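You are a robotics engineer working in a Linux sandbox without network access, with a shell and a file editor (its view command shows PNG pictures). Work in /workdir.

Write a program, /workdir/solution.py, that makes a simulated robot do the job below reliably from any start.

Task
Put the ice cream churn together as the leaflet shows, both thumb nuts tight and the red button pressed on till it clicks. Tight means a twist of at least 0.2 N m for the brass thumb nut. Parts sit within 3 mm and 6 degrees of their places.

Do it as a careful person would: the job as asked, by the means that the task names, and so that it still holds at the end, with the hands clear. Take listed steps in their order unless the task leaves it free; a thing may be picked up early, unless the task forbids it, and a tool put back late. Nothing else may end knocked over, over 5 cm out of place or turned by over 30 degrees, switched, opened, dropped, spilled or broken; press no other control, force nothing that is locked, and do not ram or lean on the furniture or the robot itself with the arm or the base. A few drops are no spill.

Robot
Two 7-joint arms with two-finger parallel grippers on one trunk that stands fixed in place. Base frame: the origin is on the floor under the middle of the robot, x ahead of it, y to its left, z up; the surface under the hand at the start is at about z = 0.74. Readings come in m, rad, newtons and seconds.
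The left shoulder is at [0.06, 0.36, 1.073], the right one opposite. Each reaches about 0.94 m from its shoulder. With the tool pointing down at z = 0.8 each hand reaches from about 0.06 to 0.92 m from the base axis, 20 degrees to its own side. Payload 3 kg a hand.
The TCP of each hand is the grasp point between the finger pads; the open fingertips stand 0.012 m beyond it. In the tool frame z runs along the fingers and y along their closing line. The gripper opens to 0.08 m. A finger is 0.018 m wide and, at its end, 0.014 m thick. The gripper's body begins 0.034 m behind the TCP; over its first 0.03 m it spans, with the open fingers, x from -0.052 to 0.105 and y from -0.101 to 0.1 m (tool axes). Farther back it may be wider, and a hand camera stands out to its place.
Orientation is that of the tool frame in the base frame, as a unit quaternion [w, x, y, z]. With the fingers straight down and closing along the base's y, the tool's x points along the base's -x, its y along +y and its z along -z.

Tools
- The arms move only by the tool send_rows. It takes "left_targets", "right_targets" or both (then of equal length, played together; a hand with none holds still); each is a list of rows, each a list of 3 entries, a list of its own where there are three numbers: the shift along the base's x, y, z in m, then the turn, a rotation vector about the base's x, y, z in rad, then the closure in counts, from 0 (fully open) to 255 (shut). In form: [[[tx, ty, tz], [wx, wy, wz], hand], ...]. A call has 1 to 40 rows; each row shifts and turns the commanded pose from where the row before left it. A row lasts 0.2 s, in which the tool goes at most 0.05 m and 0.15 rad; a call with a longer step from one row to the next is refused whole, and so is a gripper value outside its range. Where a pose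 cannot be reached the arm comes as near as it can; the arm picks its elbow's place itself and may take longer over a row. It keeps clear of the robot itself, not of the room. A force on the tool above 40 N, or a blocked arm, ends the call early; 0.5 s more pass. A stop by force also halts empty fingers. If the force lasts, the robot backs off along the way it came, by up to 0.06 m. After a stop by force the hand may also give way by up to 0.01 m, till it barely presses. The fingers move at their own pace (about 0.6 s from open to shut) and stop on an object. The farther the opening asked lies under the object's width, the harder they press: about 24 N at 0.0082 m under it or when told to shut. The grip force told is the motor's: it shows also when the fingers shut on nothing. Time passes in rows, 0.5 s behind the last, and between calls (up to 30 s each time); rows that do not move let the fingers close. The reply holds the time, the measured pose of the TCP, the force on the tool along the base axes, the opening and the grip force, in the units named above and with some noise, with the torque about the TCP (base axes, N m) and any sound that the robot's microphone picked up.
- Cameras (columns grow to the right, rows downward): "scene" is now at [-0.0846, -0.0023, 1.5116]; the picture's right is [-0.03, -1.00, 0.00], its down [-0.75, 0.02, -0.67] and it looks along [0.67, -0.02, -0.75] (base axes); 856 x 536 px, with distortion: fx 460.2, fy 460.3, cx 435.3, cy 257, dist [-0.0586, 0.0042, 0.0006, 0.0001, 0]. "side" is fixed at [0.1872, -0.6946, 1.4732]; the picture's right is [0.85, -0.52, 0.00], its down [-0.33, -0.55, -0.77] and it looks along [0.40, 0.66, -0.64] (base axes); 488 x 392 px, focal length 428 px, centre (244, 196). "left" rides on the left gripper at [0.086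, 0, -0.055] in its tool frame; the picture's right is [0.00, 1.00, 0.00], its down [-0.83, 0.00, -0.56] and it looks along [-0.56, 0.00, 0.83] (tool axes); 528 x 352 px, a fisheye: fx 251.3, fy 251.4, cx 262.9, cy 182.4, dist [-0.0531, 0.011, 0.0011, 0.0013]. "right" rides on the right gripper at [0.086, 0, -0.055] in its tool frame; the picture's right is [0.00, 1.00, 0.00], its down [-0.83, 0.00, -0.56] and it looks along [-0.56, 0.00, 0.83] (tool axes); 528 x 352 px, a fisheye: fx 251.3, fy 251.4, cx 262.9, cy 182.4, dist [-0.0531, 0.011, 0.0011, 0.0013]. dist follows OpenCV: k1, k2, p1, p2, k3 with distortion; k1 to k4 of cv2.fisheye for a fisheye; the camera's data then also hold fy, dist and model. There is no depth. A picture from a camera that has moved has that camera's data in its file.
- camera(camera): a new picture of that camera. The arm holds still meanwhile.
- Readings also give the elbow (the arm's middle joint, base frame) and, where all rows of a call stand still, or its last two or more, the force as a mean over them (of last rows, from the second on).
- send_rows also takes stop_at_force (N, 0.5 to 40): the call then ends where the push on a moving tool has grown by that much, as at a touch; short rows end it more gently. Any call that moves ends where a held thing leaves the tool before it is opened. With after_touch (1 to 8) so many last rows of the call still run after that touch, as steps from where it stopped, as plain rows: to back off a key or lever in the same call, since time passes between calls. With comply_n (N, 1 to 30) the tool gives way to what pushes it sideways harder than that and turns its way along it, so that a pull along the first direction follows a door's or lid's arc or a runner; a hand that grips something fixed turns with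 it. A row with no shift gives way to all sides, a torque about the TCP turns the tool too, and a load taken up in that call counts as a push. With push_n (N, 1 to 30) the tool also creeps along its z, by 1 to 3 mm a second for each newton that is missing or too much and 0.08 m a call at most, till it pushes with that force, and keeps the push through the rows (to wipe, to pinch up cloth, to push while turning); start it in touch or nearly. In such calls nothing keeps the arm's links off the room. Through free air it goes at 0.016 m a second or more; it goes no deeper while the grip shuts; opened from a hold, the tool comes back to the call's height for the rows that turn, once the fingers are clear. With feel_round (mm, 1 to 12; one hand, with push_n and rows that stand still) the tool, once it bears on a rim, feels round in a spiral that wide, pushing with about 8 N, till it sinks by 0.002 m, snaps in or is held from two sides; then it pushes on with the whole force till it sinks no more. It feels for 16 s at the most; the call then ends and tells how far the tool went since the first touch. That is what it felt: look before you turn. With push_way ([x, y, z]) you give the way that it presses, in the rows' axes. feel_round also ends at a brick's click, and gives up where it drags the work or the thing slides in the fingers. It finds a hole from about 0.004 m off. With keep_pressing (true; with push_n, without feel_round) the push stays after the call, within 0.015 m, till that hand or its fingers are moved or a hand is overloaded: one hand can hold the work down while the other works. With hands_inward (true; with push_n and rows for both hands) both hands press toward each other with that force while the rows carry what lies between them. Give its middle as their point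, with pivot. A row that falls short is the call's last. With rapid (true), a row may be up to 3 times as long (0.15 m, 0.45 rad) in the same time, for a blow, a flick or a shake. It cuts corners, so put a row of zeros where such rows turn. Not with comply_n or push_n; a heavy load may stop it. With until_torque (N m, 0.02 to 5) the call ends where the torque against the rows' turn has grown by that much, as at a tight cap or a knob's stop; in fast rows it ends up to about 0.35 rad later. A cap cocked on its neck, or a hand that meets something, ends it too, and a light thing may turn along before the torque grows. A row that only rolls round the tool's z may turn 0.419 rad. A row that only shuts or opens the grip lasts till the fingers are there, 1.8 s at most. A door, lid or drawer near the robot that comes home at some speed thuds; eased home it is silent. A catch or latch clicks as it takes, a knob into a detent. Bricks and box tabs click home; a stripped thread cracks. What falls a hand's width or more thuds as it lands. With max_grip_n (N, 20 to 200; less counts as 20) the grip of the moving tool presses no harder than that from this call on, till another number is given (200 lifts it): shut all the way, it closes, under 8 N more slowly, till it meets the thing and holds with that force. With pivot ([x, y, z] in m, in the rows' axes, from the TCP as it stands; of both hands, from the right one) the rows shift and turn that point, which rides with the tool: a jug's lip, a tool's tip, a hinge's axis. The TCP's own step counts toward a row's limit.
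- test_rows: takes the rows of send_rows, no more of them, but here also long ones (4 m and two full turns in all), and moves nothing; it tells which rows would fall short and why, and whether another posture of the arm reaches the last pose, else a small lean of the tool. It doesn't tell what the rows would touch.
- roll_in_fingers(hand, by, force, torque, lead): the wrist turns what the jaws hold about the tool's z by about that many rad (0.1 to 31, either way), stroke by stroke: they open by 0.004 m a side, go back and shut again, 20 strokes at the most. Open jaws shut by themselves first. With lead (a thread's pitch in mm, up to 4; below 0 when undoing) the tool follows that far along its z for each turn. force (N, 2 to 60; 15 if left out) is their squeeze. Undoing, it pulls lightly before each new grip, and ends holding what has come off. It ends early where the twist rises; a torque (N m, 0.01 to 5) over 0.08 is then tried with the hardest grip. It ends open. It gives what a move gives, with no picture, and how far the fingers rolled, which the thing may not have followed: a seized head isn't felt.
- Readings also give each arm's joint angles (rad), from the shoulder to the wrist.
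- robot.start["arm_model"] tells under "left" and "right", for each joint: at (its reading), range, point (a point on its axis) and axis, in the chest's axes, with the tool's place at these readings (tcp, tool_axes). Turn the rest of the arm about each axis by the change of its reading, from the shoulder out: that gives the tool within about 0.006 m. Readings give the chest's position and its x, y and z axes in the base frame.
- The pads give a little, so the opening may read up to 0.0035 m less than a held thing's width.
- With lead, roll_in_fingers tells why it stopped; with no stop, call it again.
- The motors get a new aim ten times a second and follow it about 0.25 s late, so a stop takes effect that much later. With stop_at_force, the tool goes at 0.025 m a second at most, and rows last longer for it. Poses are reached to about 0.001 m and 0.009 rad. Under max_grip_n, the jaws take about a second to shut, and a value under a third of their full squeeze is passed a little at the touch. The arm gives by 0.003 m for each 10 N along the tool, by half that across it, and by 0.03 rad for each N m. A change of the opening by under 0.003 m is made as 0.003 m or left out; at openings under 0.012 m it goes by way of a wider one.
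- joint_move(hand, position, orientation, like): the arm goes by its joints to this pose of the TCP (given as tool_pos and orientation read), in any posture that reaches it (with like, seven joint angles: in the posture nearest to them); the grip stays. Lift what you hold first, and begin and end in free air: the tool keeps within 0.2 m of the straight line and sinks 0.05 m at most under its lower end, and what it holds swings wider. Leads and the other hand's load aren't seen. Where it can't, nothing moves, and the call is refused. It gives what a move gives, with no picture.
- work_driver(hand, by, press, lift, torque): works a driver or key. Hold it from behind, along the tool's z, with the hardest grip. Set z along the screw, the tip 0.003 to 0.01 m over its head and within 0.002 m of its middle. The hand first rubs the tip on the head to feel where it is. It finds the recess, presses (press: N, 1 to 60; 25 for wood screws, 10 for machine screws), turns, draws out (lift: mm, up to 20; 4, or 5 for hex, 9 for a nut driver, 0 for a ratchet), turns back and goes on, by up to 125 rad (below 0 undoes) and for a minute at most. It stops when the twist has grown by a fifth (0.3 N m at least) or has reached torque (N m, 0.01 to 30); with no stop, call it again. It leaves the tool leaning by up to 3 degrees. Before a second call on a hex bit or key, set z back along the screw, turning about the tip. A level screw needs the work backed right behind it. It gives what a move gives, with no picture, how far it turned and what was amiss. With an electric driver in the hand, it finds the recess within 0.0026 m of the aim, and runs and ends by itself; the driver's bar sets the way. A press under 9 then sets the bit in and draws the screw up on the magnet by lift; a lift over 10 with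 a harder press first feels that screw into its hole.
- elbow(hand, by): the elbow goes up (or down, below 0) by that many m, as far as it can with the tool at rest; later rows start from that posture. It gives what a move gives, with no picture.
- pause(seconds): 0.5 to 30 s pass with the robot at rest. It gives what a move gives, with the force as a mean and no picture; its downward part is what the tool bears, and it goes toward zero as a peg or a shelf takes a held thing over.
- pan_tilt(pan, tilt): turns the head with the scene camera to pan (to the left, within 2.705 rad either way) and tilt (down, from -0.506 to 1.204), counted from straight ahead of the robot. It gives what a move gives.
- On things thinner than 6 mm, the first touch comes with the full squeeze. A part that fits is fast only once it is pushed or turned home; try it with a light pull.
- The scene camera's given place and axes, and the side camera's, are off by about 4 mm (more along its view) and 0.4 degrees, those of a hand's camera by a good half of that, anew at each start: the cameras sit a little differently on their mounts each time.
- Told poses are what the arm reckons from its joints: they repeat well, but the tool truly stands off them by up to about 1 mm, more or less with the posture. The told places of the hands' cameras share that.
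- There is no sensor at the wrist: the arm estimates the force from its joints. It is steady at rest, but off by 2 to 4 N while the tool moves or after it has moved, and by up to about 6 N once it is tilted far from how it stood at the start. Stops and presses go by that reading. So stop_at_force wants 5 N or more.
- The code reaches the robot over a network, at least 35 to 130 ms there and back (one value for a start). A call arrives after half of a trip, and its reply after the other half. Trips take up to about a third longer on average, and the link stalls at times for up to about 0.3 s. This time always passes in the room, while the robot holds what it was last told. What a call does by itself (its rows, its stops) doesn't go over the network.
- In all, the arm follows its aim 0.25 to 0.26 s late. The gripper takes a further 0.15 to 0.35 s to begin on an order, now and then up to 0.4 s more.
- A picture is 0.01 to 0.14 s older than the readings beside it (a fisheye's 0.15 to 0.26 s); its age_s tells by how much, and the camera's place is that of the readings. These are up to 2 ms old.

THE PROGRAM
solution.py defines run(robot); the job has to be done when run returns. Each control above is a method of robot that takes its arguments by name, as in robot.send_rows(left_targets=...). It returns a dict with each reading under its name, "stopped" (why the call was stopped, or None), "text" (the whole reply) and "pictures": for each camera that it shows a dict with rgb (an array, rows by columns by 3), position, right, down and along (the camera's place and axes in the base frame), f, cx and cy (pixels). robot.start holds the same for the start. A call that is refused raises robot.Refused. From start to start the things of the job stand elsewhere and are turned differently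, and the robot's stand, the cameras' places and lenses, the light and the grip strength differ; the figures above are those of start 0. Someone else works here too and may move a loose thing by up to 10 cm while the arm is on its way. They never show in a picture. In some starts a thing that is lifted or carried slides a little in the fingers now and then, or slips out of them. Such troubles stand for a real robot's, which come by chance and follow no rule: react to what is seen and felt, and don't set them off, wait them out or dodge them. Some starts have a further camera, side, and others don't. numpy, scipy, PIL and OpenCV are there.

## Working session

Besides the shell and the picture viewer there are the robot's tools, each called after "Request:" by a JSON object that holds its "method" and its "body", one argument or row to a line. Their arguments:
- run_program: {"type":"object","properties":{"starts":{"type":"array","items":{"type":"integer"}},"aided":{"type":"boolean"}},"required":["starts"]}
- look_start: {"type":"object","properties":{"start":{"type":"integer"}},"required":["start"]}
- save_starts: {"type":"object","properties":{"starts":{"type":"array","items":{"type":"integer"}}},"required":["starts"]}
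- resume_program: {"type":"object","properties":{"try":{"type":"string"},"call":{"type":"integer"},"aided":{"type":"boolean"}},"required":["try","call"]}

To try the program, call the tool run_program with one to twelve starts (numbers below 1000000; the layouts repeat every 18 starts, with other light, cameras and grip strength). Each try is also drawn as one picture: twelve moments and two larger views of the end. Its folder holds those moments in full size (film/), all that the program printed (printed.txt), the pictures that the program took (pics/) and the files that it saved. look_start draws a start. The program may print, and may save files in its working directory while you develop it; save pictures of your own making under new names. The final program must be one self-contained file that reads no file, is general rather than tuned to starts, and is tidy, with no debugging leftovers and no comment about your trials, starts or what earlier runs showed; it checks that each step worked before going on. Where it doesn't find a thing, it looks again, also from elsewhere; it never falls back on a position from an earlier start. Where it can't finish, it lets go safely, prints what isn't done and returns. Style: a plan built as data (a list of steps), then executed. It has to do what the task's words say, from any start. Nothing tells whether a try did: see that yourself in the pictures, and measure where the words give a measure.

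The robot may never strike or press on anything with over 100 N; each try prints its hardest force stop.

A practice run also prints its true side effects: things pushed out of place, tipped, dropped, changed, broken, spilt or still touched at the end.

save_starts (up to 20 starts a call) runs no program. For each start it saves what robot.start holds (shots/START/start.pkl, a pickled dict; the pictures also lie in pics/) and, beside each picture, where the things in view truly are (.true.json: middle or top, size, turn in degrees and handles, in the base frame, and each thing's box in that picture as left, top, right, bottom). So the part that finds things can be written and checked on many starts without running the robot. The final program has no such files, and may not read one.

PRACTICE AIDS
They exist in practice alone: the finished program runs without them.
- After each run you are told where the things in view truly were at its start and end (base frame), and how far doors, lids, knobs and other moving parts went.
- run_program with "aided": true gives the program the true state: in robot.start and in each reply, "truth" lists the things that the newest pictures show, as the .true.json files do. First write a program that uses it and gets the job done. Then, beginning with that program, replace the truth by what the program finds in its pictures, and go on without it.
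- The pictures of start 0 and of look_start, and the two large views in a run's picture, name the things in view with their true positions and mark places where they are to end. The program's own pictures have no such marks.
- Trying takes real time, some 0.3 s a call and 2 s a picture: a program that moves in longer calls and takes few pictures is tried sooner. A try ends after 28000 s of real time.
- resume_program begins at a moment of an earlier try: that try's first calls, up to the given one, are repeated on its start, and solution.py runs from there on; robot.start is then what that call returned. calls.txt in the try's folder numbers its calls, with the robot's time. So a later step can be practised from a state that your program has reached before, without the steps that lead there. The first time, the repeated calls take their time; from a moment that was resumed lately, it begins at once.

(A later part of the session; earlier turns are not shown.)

```bash
cd /workdir && cat src/c_vision.py
```

```text
# ---------------------------------------------------------------- seeing

HUES = np.radians([[2, 12], [-143, 18], [49, 15], [27, 9]]).astype(np.float32)  # middle and width
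LOOKS = np.zeros((UNKNOWN + 1, 5))  # for each colour: red, blue, brass, wood, lightness
LOOKS[[RED, BLUE, BRASS, WOOD, LINING], [0, 1, 2, 3, 3]] = 1
LOOKS[[HOLE, BLACK, LINING, PALE, SHINY, WHITE], 4] = -2, -1, -0.1, 0.28, 0.6, 1


def tints(rgb):
    """How red, blue, brassy and wooden each pixel is, from 0 to 1."""
    a, b = rgb[..., 0] - (rgb[..., 1] + rgb[..., 2]) / 2, (rgb[..., 1] - rgb[..., 2]) * 0.866
    vivid = np.clip((np.hypot(a, b) / (rgb.mean(-1) + 10) - 0.1) / 0.25, 0, 1)
    return vivid[..., None] * np.exp(-((np.arctan2(b, a)[..., None] - HUES[:, 0]) / HUES[:, 1]) ** 4)


class View:
    """A picture, the pose of its camera and the bodies that always stand in front of it."""

    def __init__(self, picture, correction=np.eye(4)):
        left, _, right = np.linalg.svd(np.column_stack([picture[k] for k in ("right", "down", "along")]))
        self.told = pose(picture["position"], left @ right)
        self.frame = self.told @ correction
        self.focal = np.array([picture["f"], picture.get("fy", picture["f"])])
        self.middle = np.array([picture["cx"], picture["cy"]]) - 0.5
        self.fisheye = picture.get("model") == "fisheye"
        self.lens = np.append(np.array(picture.get("dist", [0, 0]))[3 if self.fisheye else 1::-1], 1)
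        self.size = np.array(picture["rgb"].shape[1::-1])
        self.screens = []
        rgb = cv2.GaussianBlur(np.asarray(picture["rgb"], np.float32), (0, 0), 0.6)
        sample = rgb[::6, ::6].reshape(-1, 3)
        sample = sample[(sample.min(1) > 0.7 * sample.max(1) + 4) & (sample.max(1) < 240)]
        self.rgb = rgb / np.median(sample / sample.mean(1, keepdims=True), 0) if len(sample) else rgb

    @property
    def eye(self):
        return self.frame[:3, 3]

    def project(self, points):
        local = apply(inv(self.frame), points)
        off = np.hypot(local[..., 0], local[..., 1]) + 1e-12
        angle = np.arctan2(off, local[..., 2])
        radius = angle if self.fisheye else np.tan(np.minimum(angle, 1.1))
        scale = radius * np.polyval(self.lens, radius ** 2) / off
        return local[..., :2] * scale[..., None] * self.focal + self.middle

    def on_level(self, pixels, height):
        """Where the rays through these pixels meet a level plane."""
        flat = (np.asarray(pixels, float) - self.middle) / self.focal
        radius = bent = np.linalg.norm(flat, axis=-1, keepdims=True)
        for _ in range(6):
            radius = bent / np.polyval(self.lens, radius ** 2)
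        angle = radius if self.fisheye else np.arctan(radius)
        rays = np.concatenate([unit(flat) * np.sin(angle), np.cos(angle)], -1) @ self.frame[:3, :3].T
        return self.eye + rays * (height - self.eye[2]) / np.minimum(rays[..., 2:], -0.01)

    def shows(self, pixels):
        inside = np.all((pixels > 4) & (pixels < self.size - 5), axis=-1)
        if self.fisheye:
            inside &= np.linalg.norm(pixels - self.size / 2, axis=-1) < self.size[0] / 2 - 10
        return inside

    def maps(self, grain):
        """Tints, lightness against the surroundings and edge direction, at a coarser grain."""
        rgb = cv2.resize(self.rgb, None, fx=1 / grain, fy=1 / grain, interpolation=cv2.INTER_AREA)
        grey = rgb.mean(2) + 6
        around = cv2.resize(cv2.medianBlur(np.minimum(grey[::4, ::4], 255).astype(np.uint8), 17), grey.shape[::-1])
        dx, dy = (cv2.Sobel(rgb, cv2.CV_32F, *way) / (8 * grey[..., None]) for way in ((1, 0), (0, 1)))
        xx, yy, xy = (cv2.GaussianBlur((p * q).sum(2), (0, 0), 0.8) for p, q in ((dx, dx), (dy, dy), (dx, dy)))
        energy = xx + yy + 0.002
        return np.stack([*np.moveaxis(tints(rgb), 2, 0), np.tanh(np.log(grey / around) / 0.35),
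                         (xx - yy) / energy, 2 * xy / energy])


@dataclass
class Outline:
    """The visible edges of a shape in a picture."""
    points: np.ndarray    # in the shape's frame
    pixels: np.ndarray
    normals: np.ndarray
    contrast: np.ndarray  # the expected change of LOOKS along the normal
    seen: float           # share of the shape's outline that nothing else hides


def outline(view, shape, frame, others=(), most=1000):
    size = shape.radius * view.focal[0] / np.linalg.norm(frame[:3, 3] - view.eye)
    local, tangents = shape.edges_from(apply(inv(frame), view.eye), int(min(most, 30 + 10 * size)))
    points, tangents = apply(frame, local), tangents @ frame[:3, :3].T
    distance, rays = np.linalg.norm(points - view.eye, axis=1), unit(points - view.eye)
    across = np.cross(tangents, rays)
    aside = unit(across) * 1.2 / view.focal[0]
    fan = np.vstack([rays, unit(rays + aside), unit(rays - aside)])
    depth, colour = (a.reshape(3, -1) for a in cast([(shape, frame)], view.eye, fan))
    own = (depth[0] > distance - 0.4 * MM) & (colour[1] != colour[2]) & (np.linalg.norm(across, axis=1) > 0.3)
    other_depth, other_colour = (a.reshape(3, -1) for a in cast([*others, *view.screens], view.eye, fan))
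    colour = np.where(other_depth < depth, np.where(colour == HOLE, UNKNOWN, other_colour), colour)
    pixels, ahead, beside = view.project(np.stack([points, points + 0.1 * MM * tangents, points + 0.1 * aside]))
    normals = unit(ahead - pixels) @ [[0, 1], [-1, 0]]
    normals *= np.sign(np.sum(normals * (beside - pixels), 1))[:, None]
    keep = own & (other_depth[0] > distance - 0.4 * MM) & view.shows(pixels)
    keep &= (colour[1] != colour[2]) & (colour[1:].max(0) < UNKNOWN)
    contrast = np.clip(LOOKS[colour[1]] - LOOKS[colour[2]], -1, 1)
    return Outline(local[keep], pixels[keep], normals[keep], contrast[keep], keep.sum() / max(own.sum(), 1))


def match(view, edges, reach):
    """For each edge point: the offset along its normal to the likeliest edge in the picture, and its weight."""
    steps = np.arange(-reach - 2, reach + 2.1, 0.5)
    grid = edges.pixels[:, None] + edges.normals[:, None] * steps[:, None]
    along = (edges.normals @ [[0, 1], [-1, 0]])[:, None]
    strip = sum(cv2.remap(view.rgb, (grid + k * along).astype(np.float32), None, cv2.INTER_CUBIC)
                for k in (-1, 0, 1)).clip(0) / 3
    slope = np.linalg.norm(strip[:, 2:] - strip[:, :-2], axis=2)
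    before, peak, after = slope[:, 2:-4], slope[:, 3:-3], slope[:, 4:-2]
    looks = np.dstack([tints(strip), np.log(strip.mean(2) + 6)])
    change = looks[:, 8:] - looks[:, :-8]
    change[..., 4] = np.tanh(change[..., 4] / 0.25)
    expected = np.abs(edges.contrast).sum(1, keepdims=True)
    agreement = np.einsum("nsc,nc->ns", change, edges.contrast) / np.maximum(expected, 0.1)
    agreement = np.where(expected < 0.3, 0.7, np.clip(1.6 * agreement, 0, 1))
    steps = steps[4:-4]
    merit = (peak > before) * (peak >= after) * np.sqrt(peak) * agreement * np.exp(-(steps / reach) ** 2)
    best = np.arange(len(merit)), merit.argmax(1)
    bend = np.minimum(before[best] - 2 * peak[best] + after[best], -1e-6)
    weight = (merit[best] > 0) * agreement[best] * np.clip((peak[best] - 2) / 8, 0, 1)
    return np.where(weight > 0, steps[best[1]] + 0.25 * (before[best] - after[best]) / bend, 0), weight


def align(view, shapes, frames_at, others, slack, reaches):
    """Finds the numbers x for which the shapes, posed by frames_at(x), match the picture.

    slack is how far each number is expected to lie from zero. Also gives the share of edges that were found;
    shapes that go together may have some play."""
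    x, prior = np.zeros(len(slack)), 1 / np.maximum(slack, 1e-6) ** 2
    for reach in reaches:
        bodies, nudged = list(zip(shapes, frames_at(x))), [frames_at(x + 1e-5 * e) for e in np.eye(len(x))]
        rows = []
        for k, body in enumerate(bodies):
            edges = outline(view, *body, [*others, *bodies[:k], *bodies[k + 1:]])
            if len(edges.points):
                moved = view.project(np.stack([apply(f[k], edges.points) for f in nudged])) - edges.pixels
                rows.append(np.column_stack([*match(view, edges, reach), np.sum(moved * edges.normals, 2).T / 1e-5]))
        if sum(map(len, rows)) < 12:
            return x, 0.0
        rows = np.vstack(rows)
        offset, weight, jacobian, step = rows[:, 0], rows[:, 1], rows[:, 2:], np.zeros(len(x))
        for spread in np.geomspace(reach, max(reach / 4, 0.4), 6):
            weighted = jacobian.T * weight / (1 + ((offset - jacobian @ step) / spread) ** 2)
            step = np.linalg.solve(weighted @ jacobian + np.diag(prior), weighted @ offset - prior * x)
        x = x + step
    return x, float(np.mean((weight > 0.15) & (np.abs(offset - jacobian @ step) < (1 if len(shapes) == 1 else reach))))


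def slack_of(mm, degrees):
    return np.r_[np.array(mm) * MM, np.radians(degrees)]


def nudge(x):
    return pose(x[:3], rot(*x[3:6]))


def fit(view, shape, frame, others, slack, axes=None, reaches=(6, 4, 2.5, 1.5), riders=()):
    """Refines a pose, which may shift and turn by about slack in the given axes. Gives it with its quality.

    riders are (shape, pose) bodies in the shape's frame that move with it."""
    axes = pose(frame[:3, 3]) if axes is None else axes
    shapes, seats = zip((shape, np.eye(4)), *riders)

    def frames_at(x):
        return axes @ nudge(x) @ inv(axes) @ frame @ np.array(seats)

    x, quality = align(view, shapes, frames_at, others, slack, reaches)
    return frames_at(x)[0], quality


def fit_resting(view, shape, frame, others, riders, reaches=(6, 4, 2.5, 1.5)):
    """Refines the pose of a loose thing: perched on something, lying on the table or, most likely, standing on it."""
    if shape.height_in(frame) > 8 * MM:
        return fit(view, shape, frame, others, slack_of((20, 20, 20), (20, 20, 20)), pose(apply(frame, shape.centre)),
                   (2 * reaches[0], *reaches))
    slack = slack_of((20, 20, 1), (5, 5, 20))
    if tilt_of(frame) < 0.3:
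        frame, slack = shape.grounded(upright(frame)), slack_of((20, 20, 0.5), (0, 0, 20))
    if riders:
        reaches = np.maximum(reaches, 1.5 * MM * view.focal[0] / np.linalg.norm(view.eye - frame[:3, 3]))
    frame, quality = fit(view, shape, frame, others, slack, None, reaches, riders)
    hole = shape is BUTTON and unit(apply(inv(frame), view.eye))[2] < -0.2  # nothing else tells its ends apart
    return shape.grounded(frame), quality - 0.05 * (tilt_of(frame) > 0.3) + 0.15 * hole


def has_its_colours(view, shape, frame, others):
    """Whether the picture has the shape's tints where the shape would be."""
    points = apply(frame, shape.cloud[::len(shape.cloud) // 150 + 1])
    rays, pixels = unit(points - view.eye), view.project(points)
    depth, colour = cast([(shape, frame)], view.eye, rays)
    shown = (depth < cast([*others, *view.screens], view.eye, rays)[0]) & view.shows(pixels)
    (u, v), wanted = np.rint(pixels[shown]).astype(int).T, LOOKS[colour[shown], :4]
    return np.sum(tints(view.rgb[v, u]) * wanted) >= 0.25 * wanted.sum()


def slide_template(maps, edges, grain, window):
    """How well an outline matches the maps at each shift within a window."""
    expected = np.abs(edges.contrast).sum(1, keepdims=True)
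    weights = edges.contrast / np.maximum(expected, 1)
    nx, ny = edges.normals.T
    score = np.zeros((2 * window + 1,) * 2, np.float32)
    for first, side, table in ((0, 1.5, weights), (0, -1.5, -weights), (5, 0, np.c_[nx * nx - ny * ny, 2 * nx * ny])):
        corners = np.rint((edges.pixels + 0.5) / grain - 0.5 + side * edges.normals).astype(int) + 2
        for point, channel in zip(*np.nonzero(np.abs(table) > 0.15)):
            u, v = corners[point]
            score += table[point, channel] * maps[first + channel, v:v + len(score), u:u + len(score)]
    return score / max(len(nx), 1)


def detect(view, kind, rests, others, riders, allowed, distance):
    """Poses at which a thing of this kind seems to rest in the picture, as (pose, quality), the best first."""
    shape = kind.shape
    landmarks = [(shape, np.eye(4)), *(rider for rider in riders if rider[0].radius > 0.1)]
    scale = view.focal[0] / distance
    grain = max(1.0, shape.radius * scale / 40)
    window = int(view.focal[0] / grain / 16) + 1
    maps = view.maps(grain)
    presence = cv2.blur(np.tensordot(LOOKS[kind.colour], maps[:5], 1), (3, 3)) + (kind.colour in (STEEL, PALE))
    presence = cv2.dilate(presence, np.ones((2 * window + 5,) * 2))
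    maps = np.pad(maps, ((0, 0), (window + 2, window + 4), (window + 2, window + 4)))
    cells = np.argwhere(presence[window::2 * window, window::2 * window] > 0.5)[:, ::-1]
    cells = (2 * cells + 1) * window * grain

    def trials(rest, period):
        """For each cell of the picture, the two best scores and poses of the thing's outline."""
        anchor = apply(rest, shape.cloud.mean(0))
        spread = np.linalg.norm((apply(rest, shape.corners) - anchor)[:, :2], axis=1).max()
        turns = max(1, int(period * max(spread * scale / grain / 5, 3)))
        for cell, spot in zip(cells, view.on_level(cells, anchor[2])):
            found = []
            for yaw in np.arange(turns) * period / turns if allowed(spot, 1.5 * window * grain / scale) else ():
                frame = pose(spot, rot(z=yaw)) @ shifted(rest, -anchor)
                outlines = [outline(view, mark, frame @ seat, most=160) for mark, seat in landmarks]
                if len(outlines[0].points) > 12 and outlines[0].seen > 0.4:
                    _, score, _, shift = cv2.minMaxLoc(sum(slide_template(maps, o, grain, window) for o in outlines))
                    pixel = cell + grain * (np.array(shift) - window)
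                    found.append((score, shifted(frame, view.on_level(pixel, anchor[2]) - spot)))
            yield from sorted(found, key=lambda trial: -trial[0])[:2]

    def credible(frame):
        return allowed(frame[:3, 3], 0) and has_its_colours(view, shape, frame, others) and \
            outline(view, shape, frame, others, most=160).seen > 0.5

    results = []
    for rest in rests:
        frames = filter(credible, (frame for _, frame in sorted(trials(*rest), key=lambda trial: -trial[0])))
        results += [fit_resting(view, shape, frame, others, riders, (4 * grain, 2 * grain, 2, 1.5))
                    for frame in itertools.islice(frames, 3 if results else 6)]
    return sorted((result for result in results if credible(result[0])), key=lambda result: -result[1])
```

```bash
cd /workdir && cat src/d_arm.py
```

```text
# ---------------------------------------------------------------- the arms

class Mishap(Exception):
    """Something did not go as planned; the step may be tried again."""


class Astray(Mishap):
    """A part has left the fingers and may be anywhere near."""

    def __init__(self, thing, how):
        super().__init__(f"the {thing.name} {how}")
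        self.thing = thing


class Bump(Mishap):
    """An arm has met something where the way seemed free."""

    def __init__(self, arm, how):
        super().__init__(f"the {arm.name} arm has met something ({how})")
        self.arm = arm


FULLY_OPEN = 0.08
FINGERTIP = 0.012  # beyond the TCP
CAMERA_MOUNT = pose((0.086, 0, -0.055), rot(y=-0.5959) @ rot(z=np.pi / 2))
UPPER_ARM, FOREARM, WRIST_BACK, WRIST_ASIDE = 0.3266, 0.3928, 0.207, 0.088
ROLL_MIDDLE, ROLL_SPAN = 0.785, 2.7
PLAIN_POSTURE = [0, 0.3, 0, 1.5, 0, 1.3, 0]
HAND_BOXES = MM * np.array([  # x, y and z limits in the tool's frame
    [-21, 21, -103, 103, -65, -33], [-30, 30, -104, 104, -150, -65], [-53, -20, -18, 18, -77, -39],
    [73, 107, -14, 14, -80, -45], [25, 85, -7, 7, -96, -62], [-45, 45, -45, 45, -290, -105]])
FINGER_BOXES = MM * np.array([  # y counted from the pad's face
    [-9, 9, 0, 15, -6, 12.5], [-10, 10, 9, 19, -12, -4], [-10, 10, 9, 24, -22, -12], [-11, 11, 4, 26, -33, -22]])
FOREARM_BOX = MM * np.array([[-60, 390, -120, 120, -62, 62]])
FAR = 0.03  # larger clearances are all alike


def box_clearance(boxes, frame, points):
    local = apply(inv(frame), points)
    local = local[np.all((local > boxes[:, ::2].min(0) - FAR) & (local < boxes[:, 1::2].max(0) + FAR), axis=1)]
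    outside = np.maximum(np.maximum(boxes[:, None, ::2] - local, local - boxes[:, None, 1::2]), 0)
    return np.sqrt(np.einsum("bnk,bnk->bn", outside, outside).min(initial=FAR ** 2))


def hand_boxes(opening):
    finger = FINGER_BOXES + np.array([0, 0, 1, 1, 0, 0]) * opening / 2
    return np.vstack([HAND_BOXES, finger, finger[:, [0, 1, 3, 2, 4, 5]] * [1, 1, -1, -1, 1, 1]])


def backed_off(tool, distance=0.025):
    return tool @ pose(-distance * UP)


def hand_over_table(tool, opening):
    heights = hand_boxes(opening).reshape(-1, 3, 2) * tool[2, :3, None]
    return tool[2, 3] + heights.min(2).sum(1).min() - TABLE_Z


def lift_for(tool, width):
    """By how much the hand, opened for a thing of this width, has to be raised to clear the table."""
    return max(2 * MM - hand_over_table(tool, width + GAPE), 0)


class Arm:
    def __init__(self, robot, name, sounds):
        self.robot, self.name, self.sounds = robot, name, sounds
        self.side = 1 if name == "left" else -1
        self.shoulder = np.add(robot.start["chest position"], robot.start["arm_model"][name]["point"][0])
        self.home = pose(self.shoulder + (0.3, 0.33 * self.side, 0.1), rot(z=0.3 * self.side) @ DOWN)
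        self.ready = pose(self.shoulder + (0.56, 0, 0.08), DOWN)  # here the upper arm stands upright
        self.reply = robot.start
        self.aim = self.tool
        self.closure = 0
        self.bumps = 0
        self.correction = None  # of the camera on its mount
        self.thing = None       # what the fingers hold
        self.hold = None        # its pose in the tool's frame
        self.width = None       # and its width between the pads

    def read(self, key):
        return self.reply[f"{self.name}_{key}"]

    @property
    def tool(self):
        return pose(self.read("tool_pos"), Rotation.from_quat(np.roll(self.read("orientation"), -1)).as_matrix())

    @property
    def wound(self):
        return self.lean_and_yaw(self.tool)[2]

    @property
    def swivel(self):
        """How far the elbow has swung out to the side."""
        return abs(self.read("joint angles")[2])

    # -- what the arm can reach

    def lean_and_yaw(self, tool):
        """The tool's lean from straight down, its yaw as the wrist can take it, and how far the wrist is wound."""
        axis = np.cross(-UP, tool[:3, 2])
        lean = unit(axis) * np.arctan2(np.linalg.norm(axis), -tool[2, 2])
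        away = tool[:3, 3] - self.shoulder
        middle = np.arctan2(away[1], away[0]) - self.side * ROLL_MIDDLE
        wound = wrap(yaw_of(rot(*lean).T @ tool[:3, :3] @ DOWN) - middle)
        return lean, middle + wound, wound

    def forearm(self, tool):
        """The forearm's frame at the wrist with the elbow up, and how much farther the arm could stretch."""
        back = tool[:3, 3] - WRIST_BACK * tool[:3, 2]
        home = self.shoulder - back
        wrist = back + WRIST_ASIDE * unit(home - (home @ tool[:3, 2]) * tool[:3, 2])
        span, inward = np.linalg.norm(self.shoulder - wrist), unit(self.shoulder - wrist)
        aside = unit(np.cross(UP, inward))
        bend = np.arccos(np.clip((span ** 2 + FOREARM ** 2 - UPPER_ARM ** 2) / (2 * span * FOREARM), -1, 1))
        axes = np.column_stack([inward, aside, np.cross(inward, aside)]) @ rot(y=-bend)
        return pose(wrist, axes), UPPER_ARM + FOREARM - span

    def drawn_in(self, tool, spare):
        """The pose, moved towards the shoulder on its level as far as it takes to have it in reach."""
        inward = unit((self.shoulder - tool[:3, 3]) * (1, 1, 0))
        return shifted(tool, 1.1 * max(spare - self.forearm(tool)[1], 0) * inward)

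    def strain(self, tool):
        """How awkward a pose is for the arm; infinite out of its reach."""
        lean, _, wound = self.lean_and_yaw(tool)
        forearm, spare = self.forearm(tool)
        _, aside, raised = tool[:3, 2] @ forearm[:3, :3]
        twist = np.arctan2(abs(aside), -raised - 0.08)  # of the forearm about its length
        if not 0.008 < spare < 0.48 or abs(wound) > ROLL_SPAN or np.linalg.norm(lean) > 1.1 or twist > 1.35:
            return np.inf
        return 0.004 / spare + 0.3 * (wound / ROLL_SPAN) ** 4 + 2 * np.linalg.norm(lean) + twist ** 2

    def clearance(self, tool, opening, points):
        return min(box_clearance(hand_boxes(opening), tool, points),
                   box_clearance(FOREARM_BOX, self.forearm(tool)[0], points))

    def between(self, start, goal, shift, turn):
        """Poses from start to goal in steps no longer than shift and turn."""
        ends = [np.r_[frame[:3, 3], np.append(*self.lean_and_yaw(frame)[:2])] for frame in (start, goal)]
        change = ends[1] - ends[0]
        count = max(np.linalg.norm(change[:3]) / shift, (np.linalg.norm(change[3:6]) + abs(change[6])) / turn)
        return [pose(x[:3], rot(*x[3:6]) @ rot(z=x[6]) @ DOWN) for x in np.linspace(*ends, int(count) + 2)[1:]]

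    def rows_through(self, poses, shift, turn=0.14):
        path = [self.aim]
        for goal in poses:
            path += self.between(path[-1], goal, shift, turn)
        return [[(b[:3, 3] - a[:3, 3]).tolist(), rotvec(b[:3, :3] @ a[:3, :3].T).tolist(), self.closure]
                for a, b in zip(path, path[1:])]

    def can_follow(self, poses):
        try:
            reply = self.robot.test_rows(**{f"{self.name}_targets": self.rows_through(poses, 0.5, 1.0)})
        except self.robot.Refused:
            return False
        return not any("fall short" in key for key in reply)

    # -- moving

    def send(self, rows, **options):
        """Plays the rows and tells why they were stopped, if they were."""
        for first in range(0, len(rows), 40):
            self.reply = self.robot.send_rows(**{f"{self.name}_targets": rows[first:first + 40]}, **options)
            self.sounds.extend(line for line in self.reply["text"].splitlines() if line.startswith("heard"))
            if self.reply["stopped"]:
                break
        stopped = self.reply["stopped"]
        for shift, turn, _ in rows:
            self.aim = pose(self.aim[:3, 3] + shift, rot(*turn) @ self.aim[:3, :3])
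        if stopped:
            self.aim = self.tool
        if self.thing and ("left the tool" in (stopped or "") or self.read("opening") < 0.2 * self.width):
            thing, self.thing = self.thing, None
            thing.frame = self.tool @ self.hold
            raise Astray(thing, "is not in the fingers")
        return stopped

    def follow(self, poses, shift=0.04):
        """Moves through free air."""
        stopped = self.send(self.rows_through(poses, shift) + self.still(1))
        miss = np.linalg.norm((self.tool - self.aim)[:3, 3])
        if miss > 3 * MM:
            self.aim = self.tool
        if stopped:
            self.bumps += 1
            raise Bump(self, stopped)
        if miss > 10 * MM:
            self.raise_elbow()
            raise Mishap(f"the {self.name} arm did not get there")

    def settle(self, goal, within=0.4 * MM, lever=0.03):
        """Brings the TCP, or the foot of what it holds, exactly to its place at a pose.

        Each correction rides on a small hop, since the arm ignores short ways. A turn counts as at the lever's end."""
        point = self.hold[:3, 3] if self.thing else np.zeros(3)
        self.follow([goal], 0.01)
        for gain in (1, 0.7, 0.5, 0.5, 0.5):
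            shift, turn = apply(goal, point) - apply(self.tool, point), rotvec(goal @ inv(self.tool))[2]
            if np.linalg.norm(np.append(shift * (1, 1, 0.3), turn * lever)) < within:
                break
            aim = pose(self.aim[:3, 3] + gain * shift, rot(z=gain * turn) @ self.aim[:3, :3])
            hop = shifted(aim, 3 * MM * UP) @ pose(rotation=rot(z=0.02 * np.sign(turn)))
            self.follow([hop, hop, aim])

    def lower(self, height, force=7.0, pace=1.5 * MM):
        """Goes down gently to a height or till something bears; gives the height that it came to."""
        aim = self.aim
        if self.send(self.rows_through([shifted(aim, (height - self.tool[2, 3]) * UP)], pace), stop_at_force=force):
            self.aim = at_height(aim, self.tool[2, 3])
        return self.tool[2, 3]

    def roll(self, angle, pace, lead=0.0, **options):
        """Turns the upright hand about its axis, following a thread's lead; gives how far it got and why it stopped."""
        count, before = int(abs(angle) / pace) + 1, self.wound
        turn = -self.aim[:3, 2] * angle / count
        stopped = self.send([[[0, 0, lead * angle / count], turn.tolist(), self.closure]] * count, **options)
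        return self.wound - before, stopped

    def still(self, count):
        return [[[0, 0, 0], [0, 0, 0], self.closure]] * count

    def open(self, opening):
        closure = int(round(255 * (1 - min(opening / FULLY_OPEN, 1))))
        if closure != self.closure:
            self.closure = closure
            self.send(self.still(1))

    def shut(self, squeeze=200):
        self.closure = 255
        self.send(self.still(1), max_grip_n=squeeze)

    def grips(self):
        return abs(self.read("opening") - self.width) < min(4 * MM, 0.8 * self.width) and self.read("grip_force") > 5

    def raise_elbow(self):
        self.reply = self.robot.elbow(hand=self.name, by=0.3)
        self.aim = self.tool

    def unwind(self):
        """Reaches out from the ready pose by the joints, so as to take up the plain posture again."""
        self.reply = self.robot.joint_move(hand=self.name, position=(self.ready[:3, 3] + (0.1, 0, 0)).tolist(),
                                           orientation=[0, 0, 1, 0], like=PLAIN_POSTURE)
        self.aim = self.tool

    # -- looking

    def look(self):
        view = View(self.robot.camera(camera=self.name)["pictures"][self.name])
        tool = view.told @ inv(CAMERA_MOUNT)
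        fingers = [(shape, tool @ pose((0, side * self.read("opening") / 2, 0))) for side, shape in FINGERS.items()]
        if self.correction is None:
            self.correction = self.calibrate(view, fingers)
        view.frame, view.screens = view.told @ self.correction, [*fingers, (PALM, tool)]
        return view

    @staticmethod
    def calibrate(view, fingers):
        """How the camera sits on its mount, from where it sees the fingers."""
        def frames_at(x):
            return [view.told @ inv(nudge(x)) @ inv(view.told) @ frame for _, frame in fingers]

        slack = slack_of((2, 2, 3), (0.1, 0.2, 0.2))
        return nudge(align(view, [shape for shape, _ in fingers], frames_at, (), slack, (12, 8, 4, 2, 1.5))[0])
```

```bash
cd /workdir && cat src/e_bench.py
```

```text
# ---------------------------------------------------------------- the workbench: finding, taking and carrying things

CRUISE_Z = TABLE_Z + 0.21  # empty hands cross the table no lower than this
SLIDE = 0.01               # allowance for a load that slides down in the fingers
LEANS = (0, -15, 15, -30, 30, -45, 45)


@dataclass(eq=False)
class Thing:
    name: str
    kind: Kind
    frame: np.ndarray = None  # where it is; None if that is unknown
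    last: np.ndarray = None   # where it was last seen
    seat: np.ndarray = None   # its pose in the pail's frame, once it is put in
    fallen: bool = False      # whether it may lie otherwise than upright
    missed: list = field(default_factory=list)  # where a hand has looked for it in vain

    @property
    def middle(self):
        return apply(self.frame, self.kind.shape.centre)

    @property
    def toppled(self):
        return tilt_of(self.frame) > 1

    def handles(self):
        """All grasps on it as it lies, also those with a leaning hand."""
        return self.kind.grasps(range(-165, 181, 15), rest=self.frame) if self.toppled else self.kind.grasps(LEANS)


@dataclass
class Transfer:
    cost: float
    arm: Arm
    grasp: Grasp
    goal: np.ndarray  # the thing in the base frame


class Bench:
    def __init__(self, robot):
        self.robot = robot
        self.sounds = []  # what the microphone has picked up
        self.arms = [Arm(robot, name, self.sounds) for name in ("left", "right")]
        names = ("pail", "leaflet", "carton", "lid", "bridge", "can", "paddle", "crank", "nut", "nut", "button")
        self.things = [Thing(name, KINDS[name]) for name in names]
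        self.pail, self.parts = self.things[0], self.things[3:]
        self.table = []  # points at which things were seen to stand

    def named(self, name):
        return [thing for thing in self.things if thing.name == name]

    def loose(self):
        """The parts that lie about in known places."""
        held = [arm.thing for arm in self.arms]
        return [part for part in self.parts if part.seat is None and part.frame is not None and part not in held]

    def riders(self, thing):
        """The parts that move with a thing."""
        return [part for part in self.parts if thing is self.pail and part.seat is not None]

    def place(self, thing, frame):
        thing.frame, thing.last = frame, thing.last if frame is None else frame
        for rider in self.riders(thing):
            rider.last = thing.last @ rider.seat
            rider.frame = None if frame is None else rider.last
        if thing.seat is not None:
            thing.seat = inv(self.pail.frame) @ frame

    def bodies(self, *but):
        return [(t.kind.shape, t.frame) for t in self.things if t.frame is not None and t not in but]

    def surroundings(self, thing):
        """The bodies that stay where they are when a thing moves, and those that go with it."""
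        riders = self.riders(thing)
        return self.bodies(thing, *riders), [(rider.kind.shape, rider.seat) for rider in riders]

    def cloud(self, *moving):
        """Points on everything that does not move with these things; the churn counts even when it is out of sight."""
        churn = [self.pail, *self.riders(self.pail)]
        moving = [*moving, *churn] if self.pail in moving else moving
        bodies = self.bodies(*moving)
        if self.pail.frame is None and self.pail.last is not None:
            bodies += [(thing.kind.shape, thing.last) for thing in churn if thing not in moving]
        return np.vstack([np.zeros((1, 3)), *(apply(frame, shape.cloud) for shape, frame in bodies)])

    def on_table(self, points):
        return Delaunay(self.table, qhull_options="QJ").find_simplex(points) >= 0

    # -- finding

    def spot(self, view, thing, near=None, within=0.0, to_beat=0.0, rests=None):
        """Searches one picture for a thing, all over the table or near a point."""
        def allowed(point, margin):
            if near is not None:
                return apart(point, near) < within + margin
            if not kind.grips:
                return 0.8 - margin < point[0] < 1.3 + margin and abs(point[1]) < 0.7 + margin
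            return 0.25 - margin < point[0] < 1.03 + margin and abs(point[1]) < 0.68 + margin and \
                all(apart(point, place) > 0.02 - margin for place in thing.missed)

        kind, obstacles = thing.kind, cKDTree(self.cloud(thing))
        distance = 1.35 * (view.eye[2] - TABLE_Z) if near is None else np.linalg.norm(view.eye - near)
        for frame, quality in detect(view, kind, rests or kind.rests(thing.fallen), *self.surroundings(thing),
                                     allowed, distance):
            crowded = np.mean(obstacles.query(apply(frame, kind.shape.cloud))[0] < 5 * MM) > 0.15
            if quality > max(kind.sure, to_beat) and (rests or not crowded):
                stands = thing.last is not None and tilt_of(frame) + tilt_of(thing.last) < 0.5
                self.place(thing, untwisted(frame, thing.last, kind.period) if stands and kind.grips else frame)
                self.table += [frame[:2, 3]] if kind.grips and not thing.fallen else []
                return True
        return False

    def survey(self):
        """Looks over the whole table from the head, with the arms out of the way."""
        for arm in self.arms:
            self.park(arm)
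        self.robot.pan_tilt(pan=0.05, tilt=0.8)
        view = View(self.robot.camera(camera="scene")["pictures"]["scene"])
        for thing in self.things:
            if thing.frame is None and thing.seat is None:
                self.spot(view, thing, to_beat=thing.kind.sure + 0.1 * (thing in self.parts))

    def lookouts(self):
        """Poses from which a hand's camera sees the table from other sides."""
        middle = self.pail.frame[:3, 3] if self.pail.frame is not None else np.array([0.62, 0, 0])
        for ahead, aside, yaw in ((0.05, 0.17, 1.3), (0.0, 0.36, 0.6), (-0.2, 0.1, 0.0), (-0.2, 0.45, 0.0),
                                  (0.1, 0.3, 2.6)):
            for arm in self.arms:
                tool = pose((middle[0] + ahead, middle[1] + aside * arm.side, 1.05), rot(z=-yaw * arm.side) @ DOWN)
                yield arm, arm.drawn_in(tool, 0.04)

    def find(self, things):
        """Makes sure that the places of these things are known."""
        def missing():
            return [thing for thing in things if thing.frame is None]

        if missing():
            self.survey()
        for arm, tool in self.lookouts():
            if missing():
                self.travel(arm, tool)
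                view = arm.look()
                for thing in missing():
                    if thing.seat is None:
                        self.spot(view, thing)
        for thing in missing():
            thing.missed.clear()
            thing.fallen = True
            raise Mishap(f"the {thing.name} is nowhere to be seen")

    def refine(self, view, thing):
        """Measures a thing in a close picture, and searches around if it isn't where it was. Gives how far it is."""
        kind, before, near = thing.kind, thing.frame, thing.middle
        frame, quality = fit_resting(view, kind.shape, before, *self.surroundings(thing))
        self.place(thing, untwisted(frame, before, kind.period))
        doubt = thing.fallen or quality < kind.sure + 0.15
        if doubt and not self.spot(view, thing, near, 0.04, quality + 0.05) and quality < kind.sure:
            if not self.spot(view, thing, near, 0.14) and quality < kind.sure - 0.15 * thing.toppled:
                self.place(thing, None)
                thing.missed += [] if self.riders(thing) else [before[:3, 3]]
                raise Mishap(f"the {thing.name} is not where it was")
        return np.linalg.norm(apply(thing.frame, kind.shape.corners) - apply(before, kind.shape.corners), axis=1).max()

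    def glance_around(self, view, thing):
        """Brings the places of a thing's neighbours up to date, as far as the picture shows them."""
        for part in self.loose():
            if part is not thing and apart(part.middle, thing.middle) < 0.25:
                if outline(view, part.kind.shape, part.frame, self.bodies(part), 100).seen > 0.7:
                    any(self.spot(view, part, part.middle, within, part.kind.sure + 0.1) for within in (0.03, 0.12))

    def look_at(self, point, height, turn=0.0):
        """Takes a picture from the handiest hand, held over a point and turned by about so much. Gives both."""
        def effort(choice):
            arm, tool = choice
            turned = abs(arm.lean_and_yaw(tool)[1] - arm.lean_and_yaw(arm.aim)[1])
            return arm.strain(tool) + 30 * apart(tool, point) + apart(tool, arm.aim) + 0.3 * abs(turned - turn)

        choices = [(arm, arm.drawn_in(pose((*point[:2], TABLE_Z + height), rot(z=yaw) @ DOWN), 0.012))
                   for arm in self.arms for yaw in arm.lean_and_yaw(arm.aim)[1] + np.radians(ANY_TURN)]
        arm, tool = min(choices, key=effort)
        self.travel(arm, at_height(tool, self.headroom(arm, [tool], 0.02)[0]))
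        return arm, arm.look()

    def inspect(self, thing):
        _, view = self.look_at(thing.middle, 0.04 + 1.6 * thing.kind.shape.radius)
        self.refine(view, thing)
        self.glance_around(view, thing)

    # -- moving among the things

    def park(self, arm):
        if np.linalg.norm((arm.tool - arm.home)[:3, 3]) > 0.02:
            arm.follow(self.route(arm, arm.home), 0.048)
        if arm.swivel > 0.6:
            arm.raise_elbow()

    def make_way_for(self, arm):
        self.park(self.arms[arm is self.arms[0]])
        if arm.swivel > 1.4 and not arm.thing:
            arm.follow(self.route(arm, arm.ready), 0.048)
            arm.unwind()

    def travel(self, arm, goal):
        self.make_way_for(arm)
        arm.follow(self.route(arm, goal), 0.025 if arm.thing else 0.048)
        if not arm.thing:
            arm.open(FULLY_OPEN)

    def headroom(self, arm, path, margin):
        """For each pose, the least height from which the hand and its load are clear of everything."""
        points = self.cloud(arm.thing)
        obstacles, opening = cKDTree(points), arm.width if arm.thing else FULLY_OPEN
        load = np.zeros((1, 3))
        if arm.thing:
            load = apply(arm.hold, arm.thing.kind.shape.cloud[::2])
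            load = np.vstack([load, load + SLIDE * UP])

        def clear(tool):
            carried = apply(tool, load)
            return min(hand_over_table(tool, opening), carried[:, 2].min() - TABLE_Z) >= margin and \
                obstacles.query(carried, distance_upper_bound=margin)[0].min() >= margin and \
                arm.clearance(tool, opening, points) >= margin

        lifts = np.arange(0, 0.4, 0.008)
        return np.array([tool[2, 3] + next((lift for lift in lifts if clear(shifted(tool, lift * UP))), lifts[-1])
                         for tool in path])

    def route(self, arm, goal):
        """Straight up, across and gently down. A load goes no higher than it has to."""
        path = [arm.aim, *arm.between(arm.aim, goal, 0.015 if arm.thing else 0.04, 0.13)]
        if arm.thing:
            path = [at_height(tool, min(arm.aim[2, 3], goal[2, 3])) for tool in path]
        elif apart(arm.aim, goal) > 0.05:
            path = [at_height(tool, max(tool[2, 3], CRUISE_Z)) for tool in path]
        heights = np.pad(self.headroom(arm, path, 0.012 if arm.thing else 0.02), 1, "edge")
        heights = np.max([heights[:-2], heights[1:-1], heights[2:]], axis=0)
        heights = np.minimum(np.maximum.accumulate(heights), np.maximum.accumulate(heights[::-1])[::-1])
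        path = list(map(at_height, path, heights))
        return path + arm.between(path[-1], goal, 0.015, 0.13)

    # -- choosing a grasp

    @staticmethod
    def awkwardness(arm, tool, opening, points, margin=5 * MM):
        """The cost of bringing the hand down to a pose; infinite if it would touch something."""
        if hand_over_table(tool, opening) < 0.5 * MM:
            return np.inf
        over = backed_off(tool)
        cost = max(arm.strain(tool), arm.strain(at_height(over, max(tool[2, 3] + 0.1, CRUISE_Z))))
        if cost == np.inf:
            return np.inf
        room = FAR
        for frame in (tool, over, shifted(over, 0.03 * UP), shifted(over, 0.06 * UP)):
            room = min(room, arm.clearance(frame, opening, points))
            if room < margin:
                return np.inf
        return cost + 2 * (1 - room / FAR) ** 2

    def takings(self, thing, grasps, margin=5 * MM, without=None):
        """The (arm, grasp) pairs by which a thing can be taken where it lies."""
        points = self.cloud(thing, without)
        return ((arm, grasp) for grasp in grasps for arm in self.arms
                if self.awkwardness(arm, thing.frame @ grasp.frame, grasp.gape, points, margin) < np.inf)

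    def transfers(self, thing, start, goals, takings, gap=GAPE, margin=8 * MM):
        """All ways for one hand to bring a thing from start to one of the goals, the easiest first."""
        points, costs, found = self.cloud(thing), {}, []
        for arm, grasp in takings:
            taking = self.awkwardness(arm, start @ grasp.frame, grasp.gape, points)
            for goal in goals if taking < np.inf else ():
                tool = goal @ grasp.frame
                key = arm, *np.round(tool, 3).ravel()
                if key not in costs:
                    costs[key] = self.awkwardness(arm, tool, grasp.width + gap, points, margin)
                if costs[key] < np.inf:
                    turn = arm.lean_and_yaw(tool)[1] - arm.lean_and_yaw(start @ grasp.frame)[1]
                    found.append(Transfer(taking + costs[key] + 0.1 * abs(turn), arm, grasp, goal))
        return sorted(found, key=lambda transfer: transfer.cost)

    def first_reachable(self, thing, transfers):
        for transfer in transfers[:3] + transfers[3::len(transfers) // 8 + 1]:
            self.make_way_for(transfer.arm)
            ends = [frame @ transfer.grasp.frame for frame in (thing.frame, transfer.goal)]
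            over = [shifted(tool, 0.1 * UP) for tool in ends]
            if transfer.arm.can_follow([over[0], ends[0], *over, ends[1]]):
                return transfer
        return None

    def in_reach(self, frame, spare):
        return {arm for arm in self.arms if arm.forearm(pose((*frame[:2, 3], CRUISE_Z + 0.05), DOWN))[1] > spare}

    # -- taking and letting go

    def take(self, thing, arm, grasp):
        hover = shifted(backed_off(thing.frame @ grasp.frame), 0.015 * UP)
        top = apply(thing.frame, thing.kind.shape.corners)[:, 2].max()
        hover = at_height(hover, max(self.headroom(arm, [hover], 0.02)[0], top + 0.025))
        self.travel(arm, hover)
        view = arm.look()
        moved = self.refine(view, thing)
        self.glance_around(view, thing)
        tool = thing.frame @ grasp.frame
        if moved > 0.03 or np.linalg.norm(rotvec(inv(tool) @ hover)) > 0.6 or \
                self.awkwardness(arm, tool, grasp.gape, self.cloud(thing), 2 * MM) == np.inf:
            raise Mishap(f"the {thing.name} does not lie as it did")
        arm.open(grasp.gape)
        arm.follow([at_height(backed_off(tool), hover[2, 3]), backed_off(tool)], 0.02)
        if self.refine(arm.look(), thing) > 8 * MM:
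            raise Mishap(f"the {thing.name} has moved")
        arm.settle(thing.frame @ grasp.frame, 0.8 * MM)
        arm.width = grasp.width
        arm.shut()
        arm.send(arm.still(1))
        if not arm.grips():
            arm.open(FULLY_OPEN)
            raise Astray(thing, "did not come between the fingers")
        off_centre = (inv(arm.tool) @ thing.frame @ grasp.frame)[1, 3]
        self.place(thing, shifted(thing.frame, -off_centre * arm.tool[:3, 1]))
        frame, quality = self.measure(arm.look(), thing, slack_of((3, 3, 0.1), (0.1, 0.1, 5)))
        arm.thing, arm.width = thing, arm.read("opening")
        arm.hold = inv(arm.tool) @ (frame if quality > 0.55 else thing.frame)

    def measure(self, view, thing, slack, axes=None, reaches=(6, 4, 2.5, 1.5)):
        frame, quality = fit(view, thing.kind.shape, thing.frame, self.bodies(thing), slack, axes, reaches)
        return untwisted(frame, thing.frame, thing.kind.period), quality

    def check_hold(self, arm, view):
        """Measures how the thing sits in the fingers; that it has slid is believed only where it clearly shows.

        Tells whether the result can be trusted: the pads sink in farther when a thing hangs at their edge."""
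        thing, tool = arm.thing, arm.tool
        shape, held = thing.kind.shape, tool @ arm.hold
        thing.frame, swing = held, np.array([3, 8]) * (shape.radius > 0.025)
        fits = [(held, 0.55), self.measure(view, thing, slack_of((1, 0.3, 0.1), (0.2, 0.2, 2)), tool)]
        for drop in (3 * MM, 14 * MM):
            thing.frame = shifted(held, drop * tool[:3, 2])
            frame, quality = self.measure(view, thing, slack_of((3, 0.5, 3), (*swing, 5)), tool, (16, 9, 5, 2.5, 1.5))
            rise = max((apply(frame, shape.centre) - apply(held, shape.centre))[2], 0)
            fits.append((frame, quality - 0.05 - 0.1 * rise / MM))
        thing.frame, quality = max(fits, key=lambda result: result[1])
        arm.hold = inv(tool) @ thing.frame
        return quality > 0.7 or arm.read("opening") > arm.width - 0.45 * MM

    def let_go(self, arm, gap=GAPE):
        thing, arm.thing = arm.thing, None
        self.place(thing, arm.tool @ arm.hold)
        arm.open(arm.width + gap)

    def free_places(self, thing, towards):
        """For each spot of the table with room for a thing as it lies, its poses there; the handiest spot first."""
        shape, points = thing.kind.shape, self.cloud(thing)
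        grid = np.mgrid[0.3:0.85:0.025, -0.5:0.55:0.025].reshape(2, -1).T
        grid = grid[self.on_table(grid)]
        footprints = cKDTree(points[:, :2])
        room = footprints.query(grid)[0]
        elbow_room = cKDTree(points[points[:, 2] > TABLE_Z + 0.04, :2]).query(grid)[0]
        way = np.linalg.norm(grid - thing.middle[:2], axis=1) + np.linalg.norm(grid - towards[:2], axis=1)
        order = np.argsort(way + 4 * np.maximum(0.08 - room, 0) + 3 * np.maximum(0.14 - elbow_room, 0))
        lie = (thing.frame if thing.toppled else upright(thing.frame))[:3, :3]
        rest = shape.grounded(pose(-lie @ shape.centre, lie))
        for gap, spot in itertools.product((0.025, 0.012), grid[order][room[order] > 0.04]):
            places = [pose((*spot, 0), rot(z=k * np.pi / 4)) @ rest for k in range(8)]
            places = [place for place in places if footprints.query(apply(place, shape.cloud)[:, :2])[0].min() > gap]
            if places:
                yield places

    def set_down(self, arm, goal):
        """Stands the thing in the fingers on the table."""
        thing = arm.thing
        self.travel(arm, shifted(goal, (0.012 + SLIDE) * UP) @ inv(arm.hold))
        self.check_hold(arm, arm.look())
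        tool = goal @ inv(arm.hold)
        tool = shifted(tool, lift_for(tool, arm.width) * UP)
        arm.follow([shifted(tool, 5 * MM * UP)], 0.01)
        arm.lower(tool[2, 3] - MM)
        self.let_go(arm)
        self.place(thing, goal)
        arm.follow([backed_off(arm.aim)], 0.015)

    def move(self, thing, transfers):
        """Takes a thing to another place on the table by one of these ways. Tells whether any was in reach."""
        transfer = self.first_reachable(thing, transfers)
        if transfer:
            self.take(thing, transfer.arm, transfer.grasp)
            self.set_down(transfer.arm, transfer.goal)
        return bool(transfer)

    def put_back(self, arm):
        """Stands what the fingers hold on a free place of the table."""
        thing, points = arm.thing, self.cloud(arm.thing)
        thing.frame = arm.tool @ arm.hold
        for places in self.free_places(thing, arm.shoulder):
            costs = [self.awkwardness(arm, shifted(p, 0.01 * UP) @ inv(arm.hold), FULLY_OPEN, points) for p in places]
            if min(costs) < np.inf and arm in self.in_reach(places[0], 0.03):
                return self.set_down(arm, places[np.argmin(costs)])
        raise Mishap(f"there is no room to put the {thing.name} down")

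    def ease_down(self, arm):
        """Lowers what the fingers hold till it bears on something, and lets it go."""
        arm.lower(TABLE_Z + FINGERTIP)
        self.let_go(arm)

    def relay(self, thing, takings, towards, receivers, onward):
        """Sets a part down where one of the receivers can go on with it. Tells whether there was a way.

        onward gives the transfers that are possible from a pose."""
        hands = {arm for arm, _ in takings}, receivers
        spots = (places for places in self.free_places(thing, towards)
                 if all(arms & self.in_reach(places[0], 0.03) for arms in hands))
        for places in itertools.islice(spots, 0, 90, 3):
            transfers = self.transfers(thing, thing.frame, places, takings)
            best = {id(transfer.goal): transfer for transfer in reversed(transfers)}.values()
            ways = [(t, onward(t.goal)) for t in (best if thing.toppled or thing.kind.period > 1 else transfers[:1])]
            ranked = sorted(((t.cost + then[0].cost, t) for t, then in ways if then), key=lambda pair: pair[0])
            if self.move(thing, [transfer for _, transfer in ranked]):
                return True
        return False

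    def tips(self, thing, grasps, start, places):
        """All ways to tip a toppled part by about a quarter turn towards upright, on its way to one of the places."""
        shape, wanted, found = thing.kind.shape, 0 if tilt_of(start) < 2 else np.pi / 2, []
        for grasp, angle in itertools.product(grasps, np.radians((-90, -75, 75, 90))):
            tip = pose(shape.centre, rot(*angle * grasp.frame[:3, 1])) @ pose(-shape.centre)
            lift = lift_for(shape.grounded(start @ tip) @ grasp.frame, grasp.width)
            if abs(tilt_of(start @ tip) - wanted) < 0.33 and lift < 8 * MM:
                goals = [shifted(shape.grounded(place @ tip), lift * UP) for place in places]
                found += self.transfers(thing, start, goals, itertools.product(self.arms, [grasp]))
        return sorted(found, key=lambda transfer: transfer.cost)

    def upend(self, thing):
        """Tips a toppled part towards upright, or else brings it where that can be done. Tells whether either went."""
        grasps, inward = thing.handles(), thing.middle * (0.5, 1, 1)
        return any(self.move(thing, self.tips(thing, grasps, thing.frame, places))
                   for places in itertools.islice(self.free_places(thing, inward), 0, 30, 5)) or \
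            self.relay(thing, list(self.takings(thing, grasps)), inward, set(self.arms),
                       lambda start: self.tips(thing, grasps, start, [start]))
```

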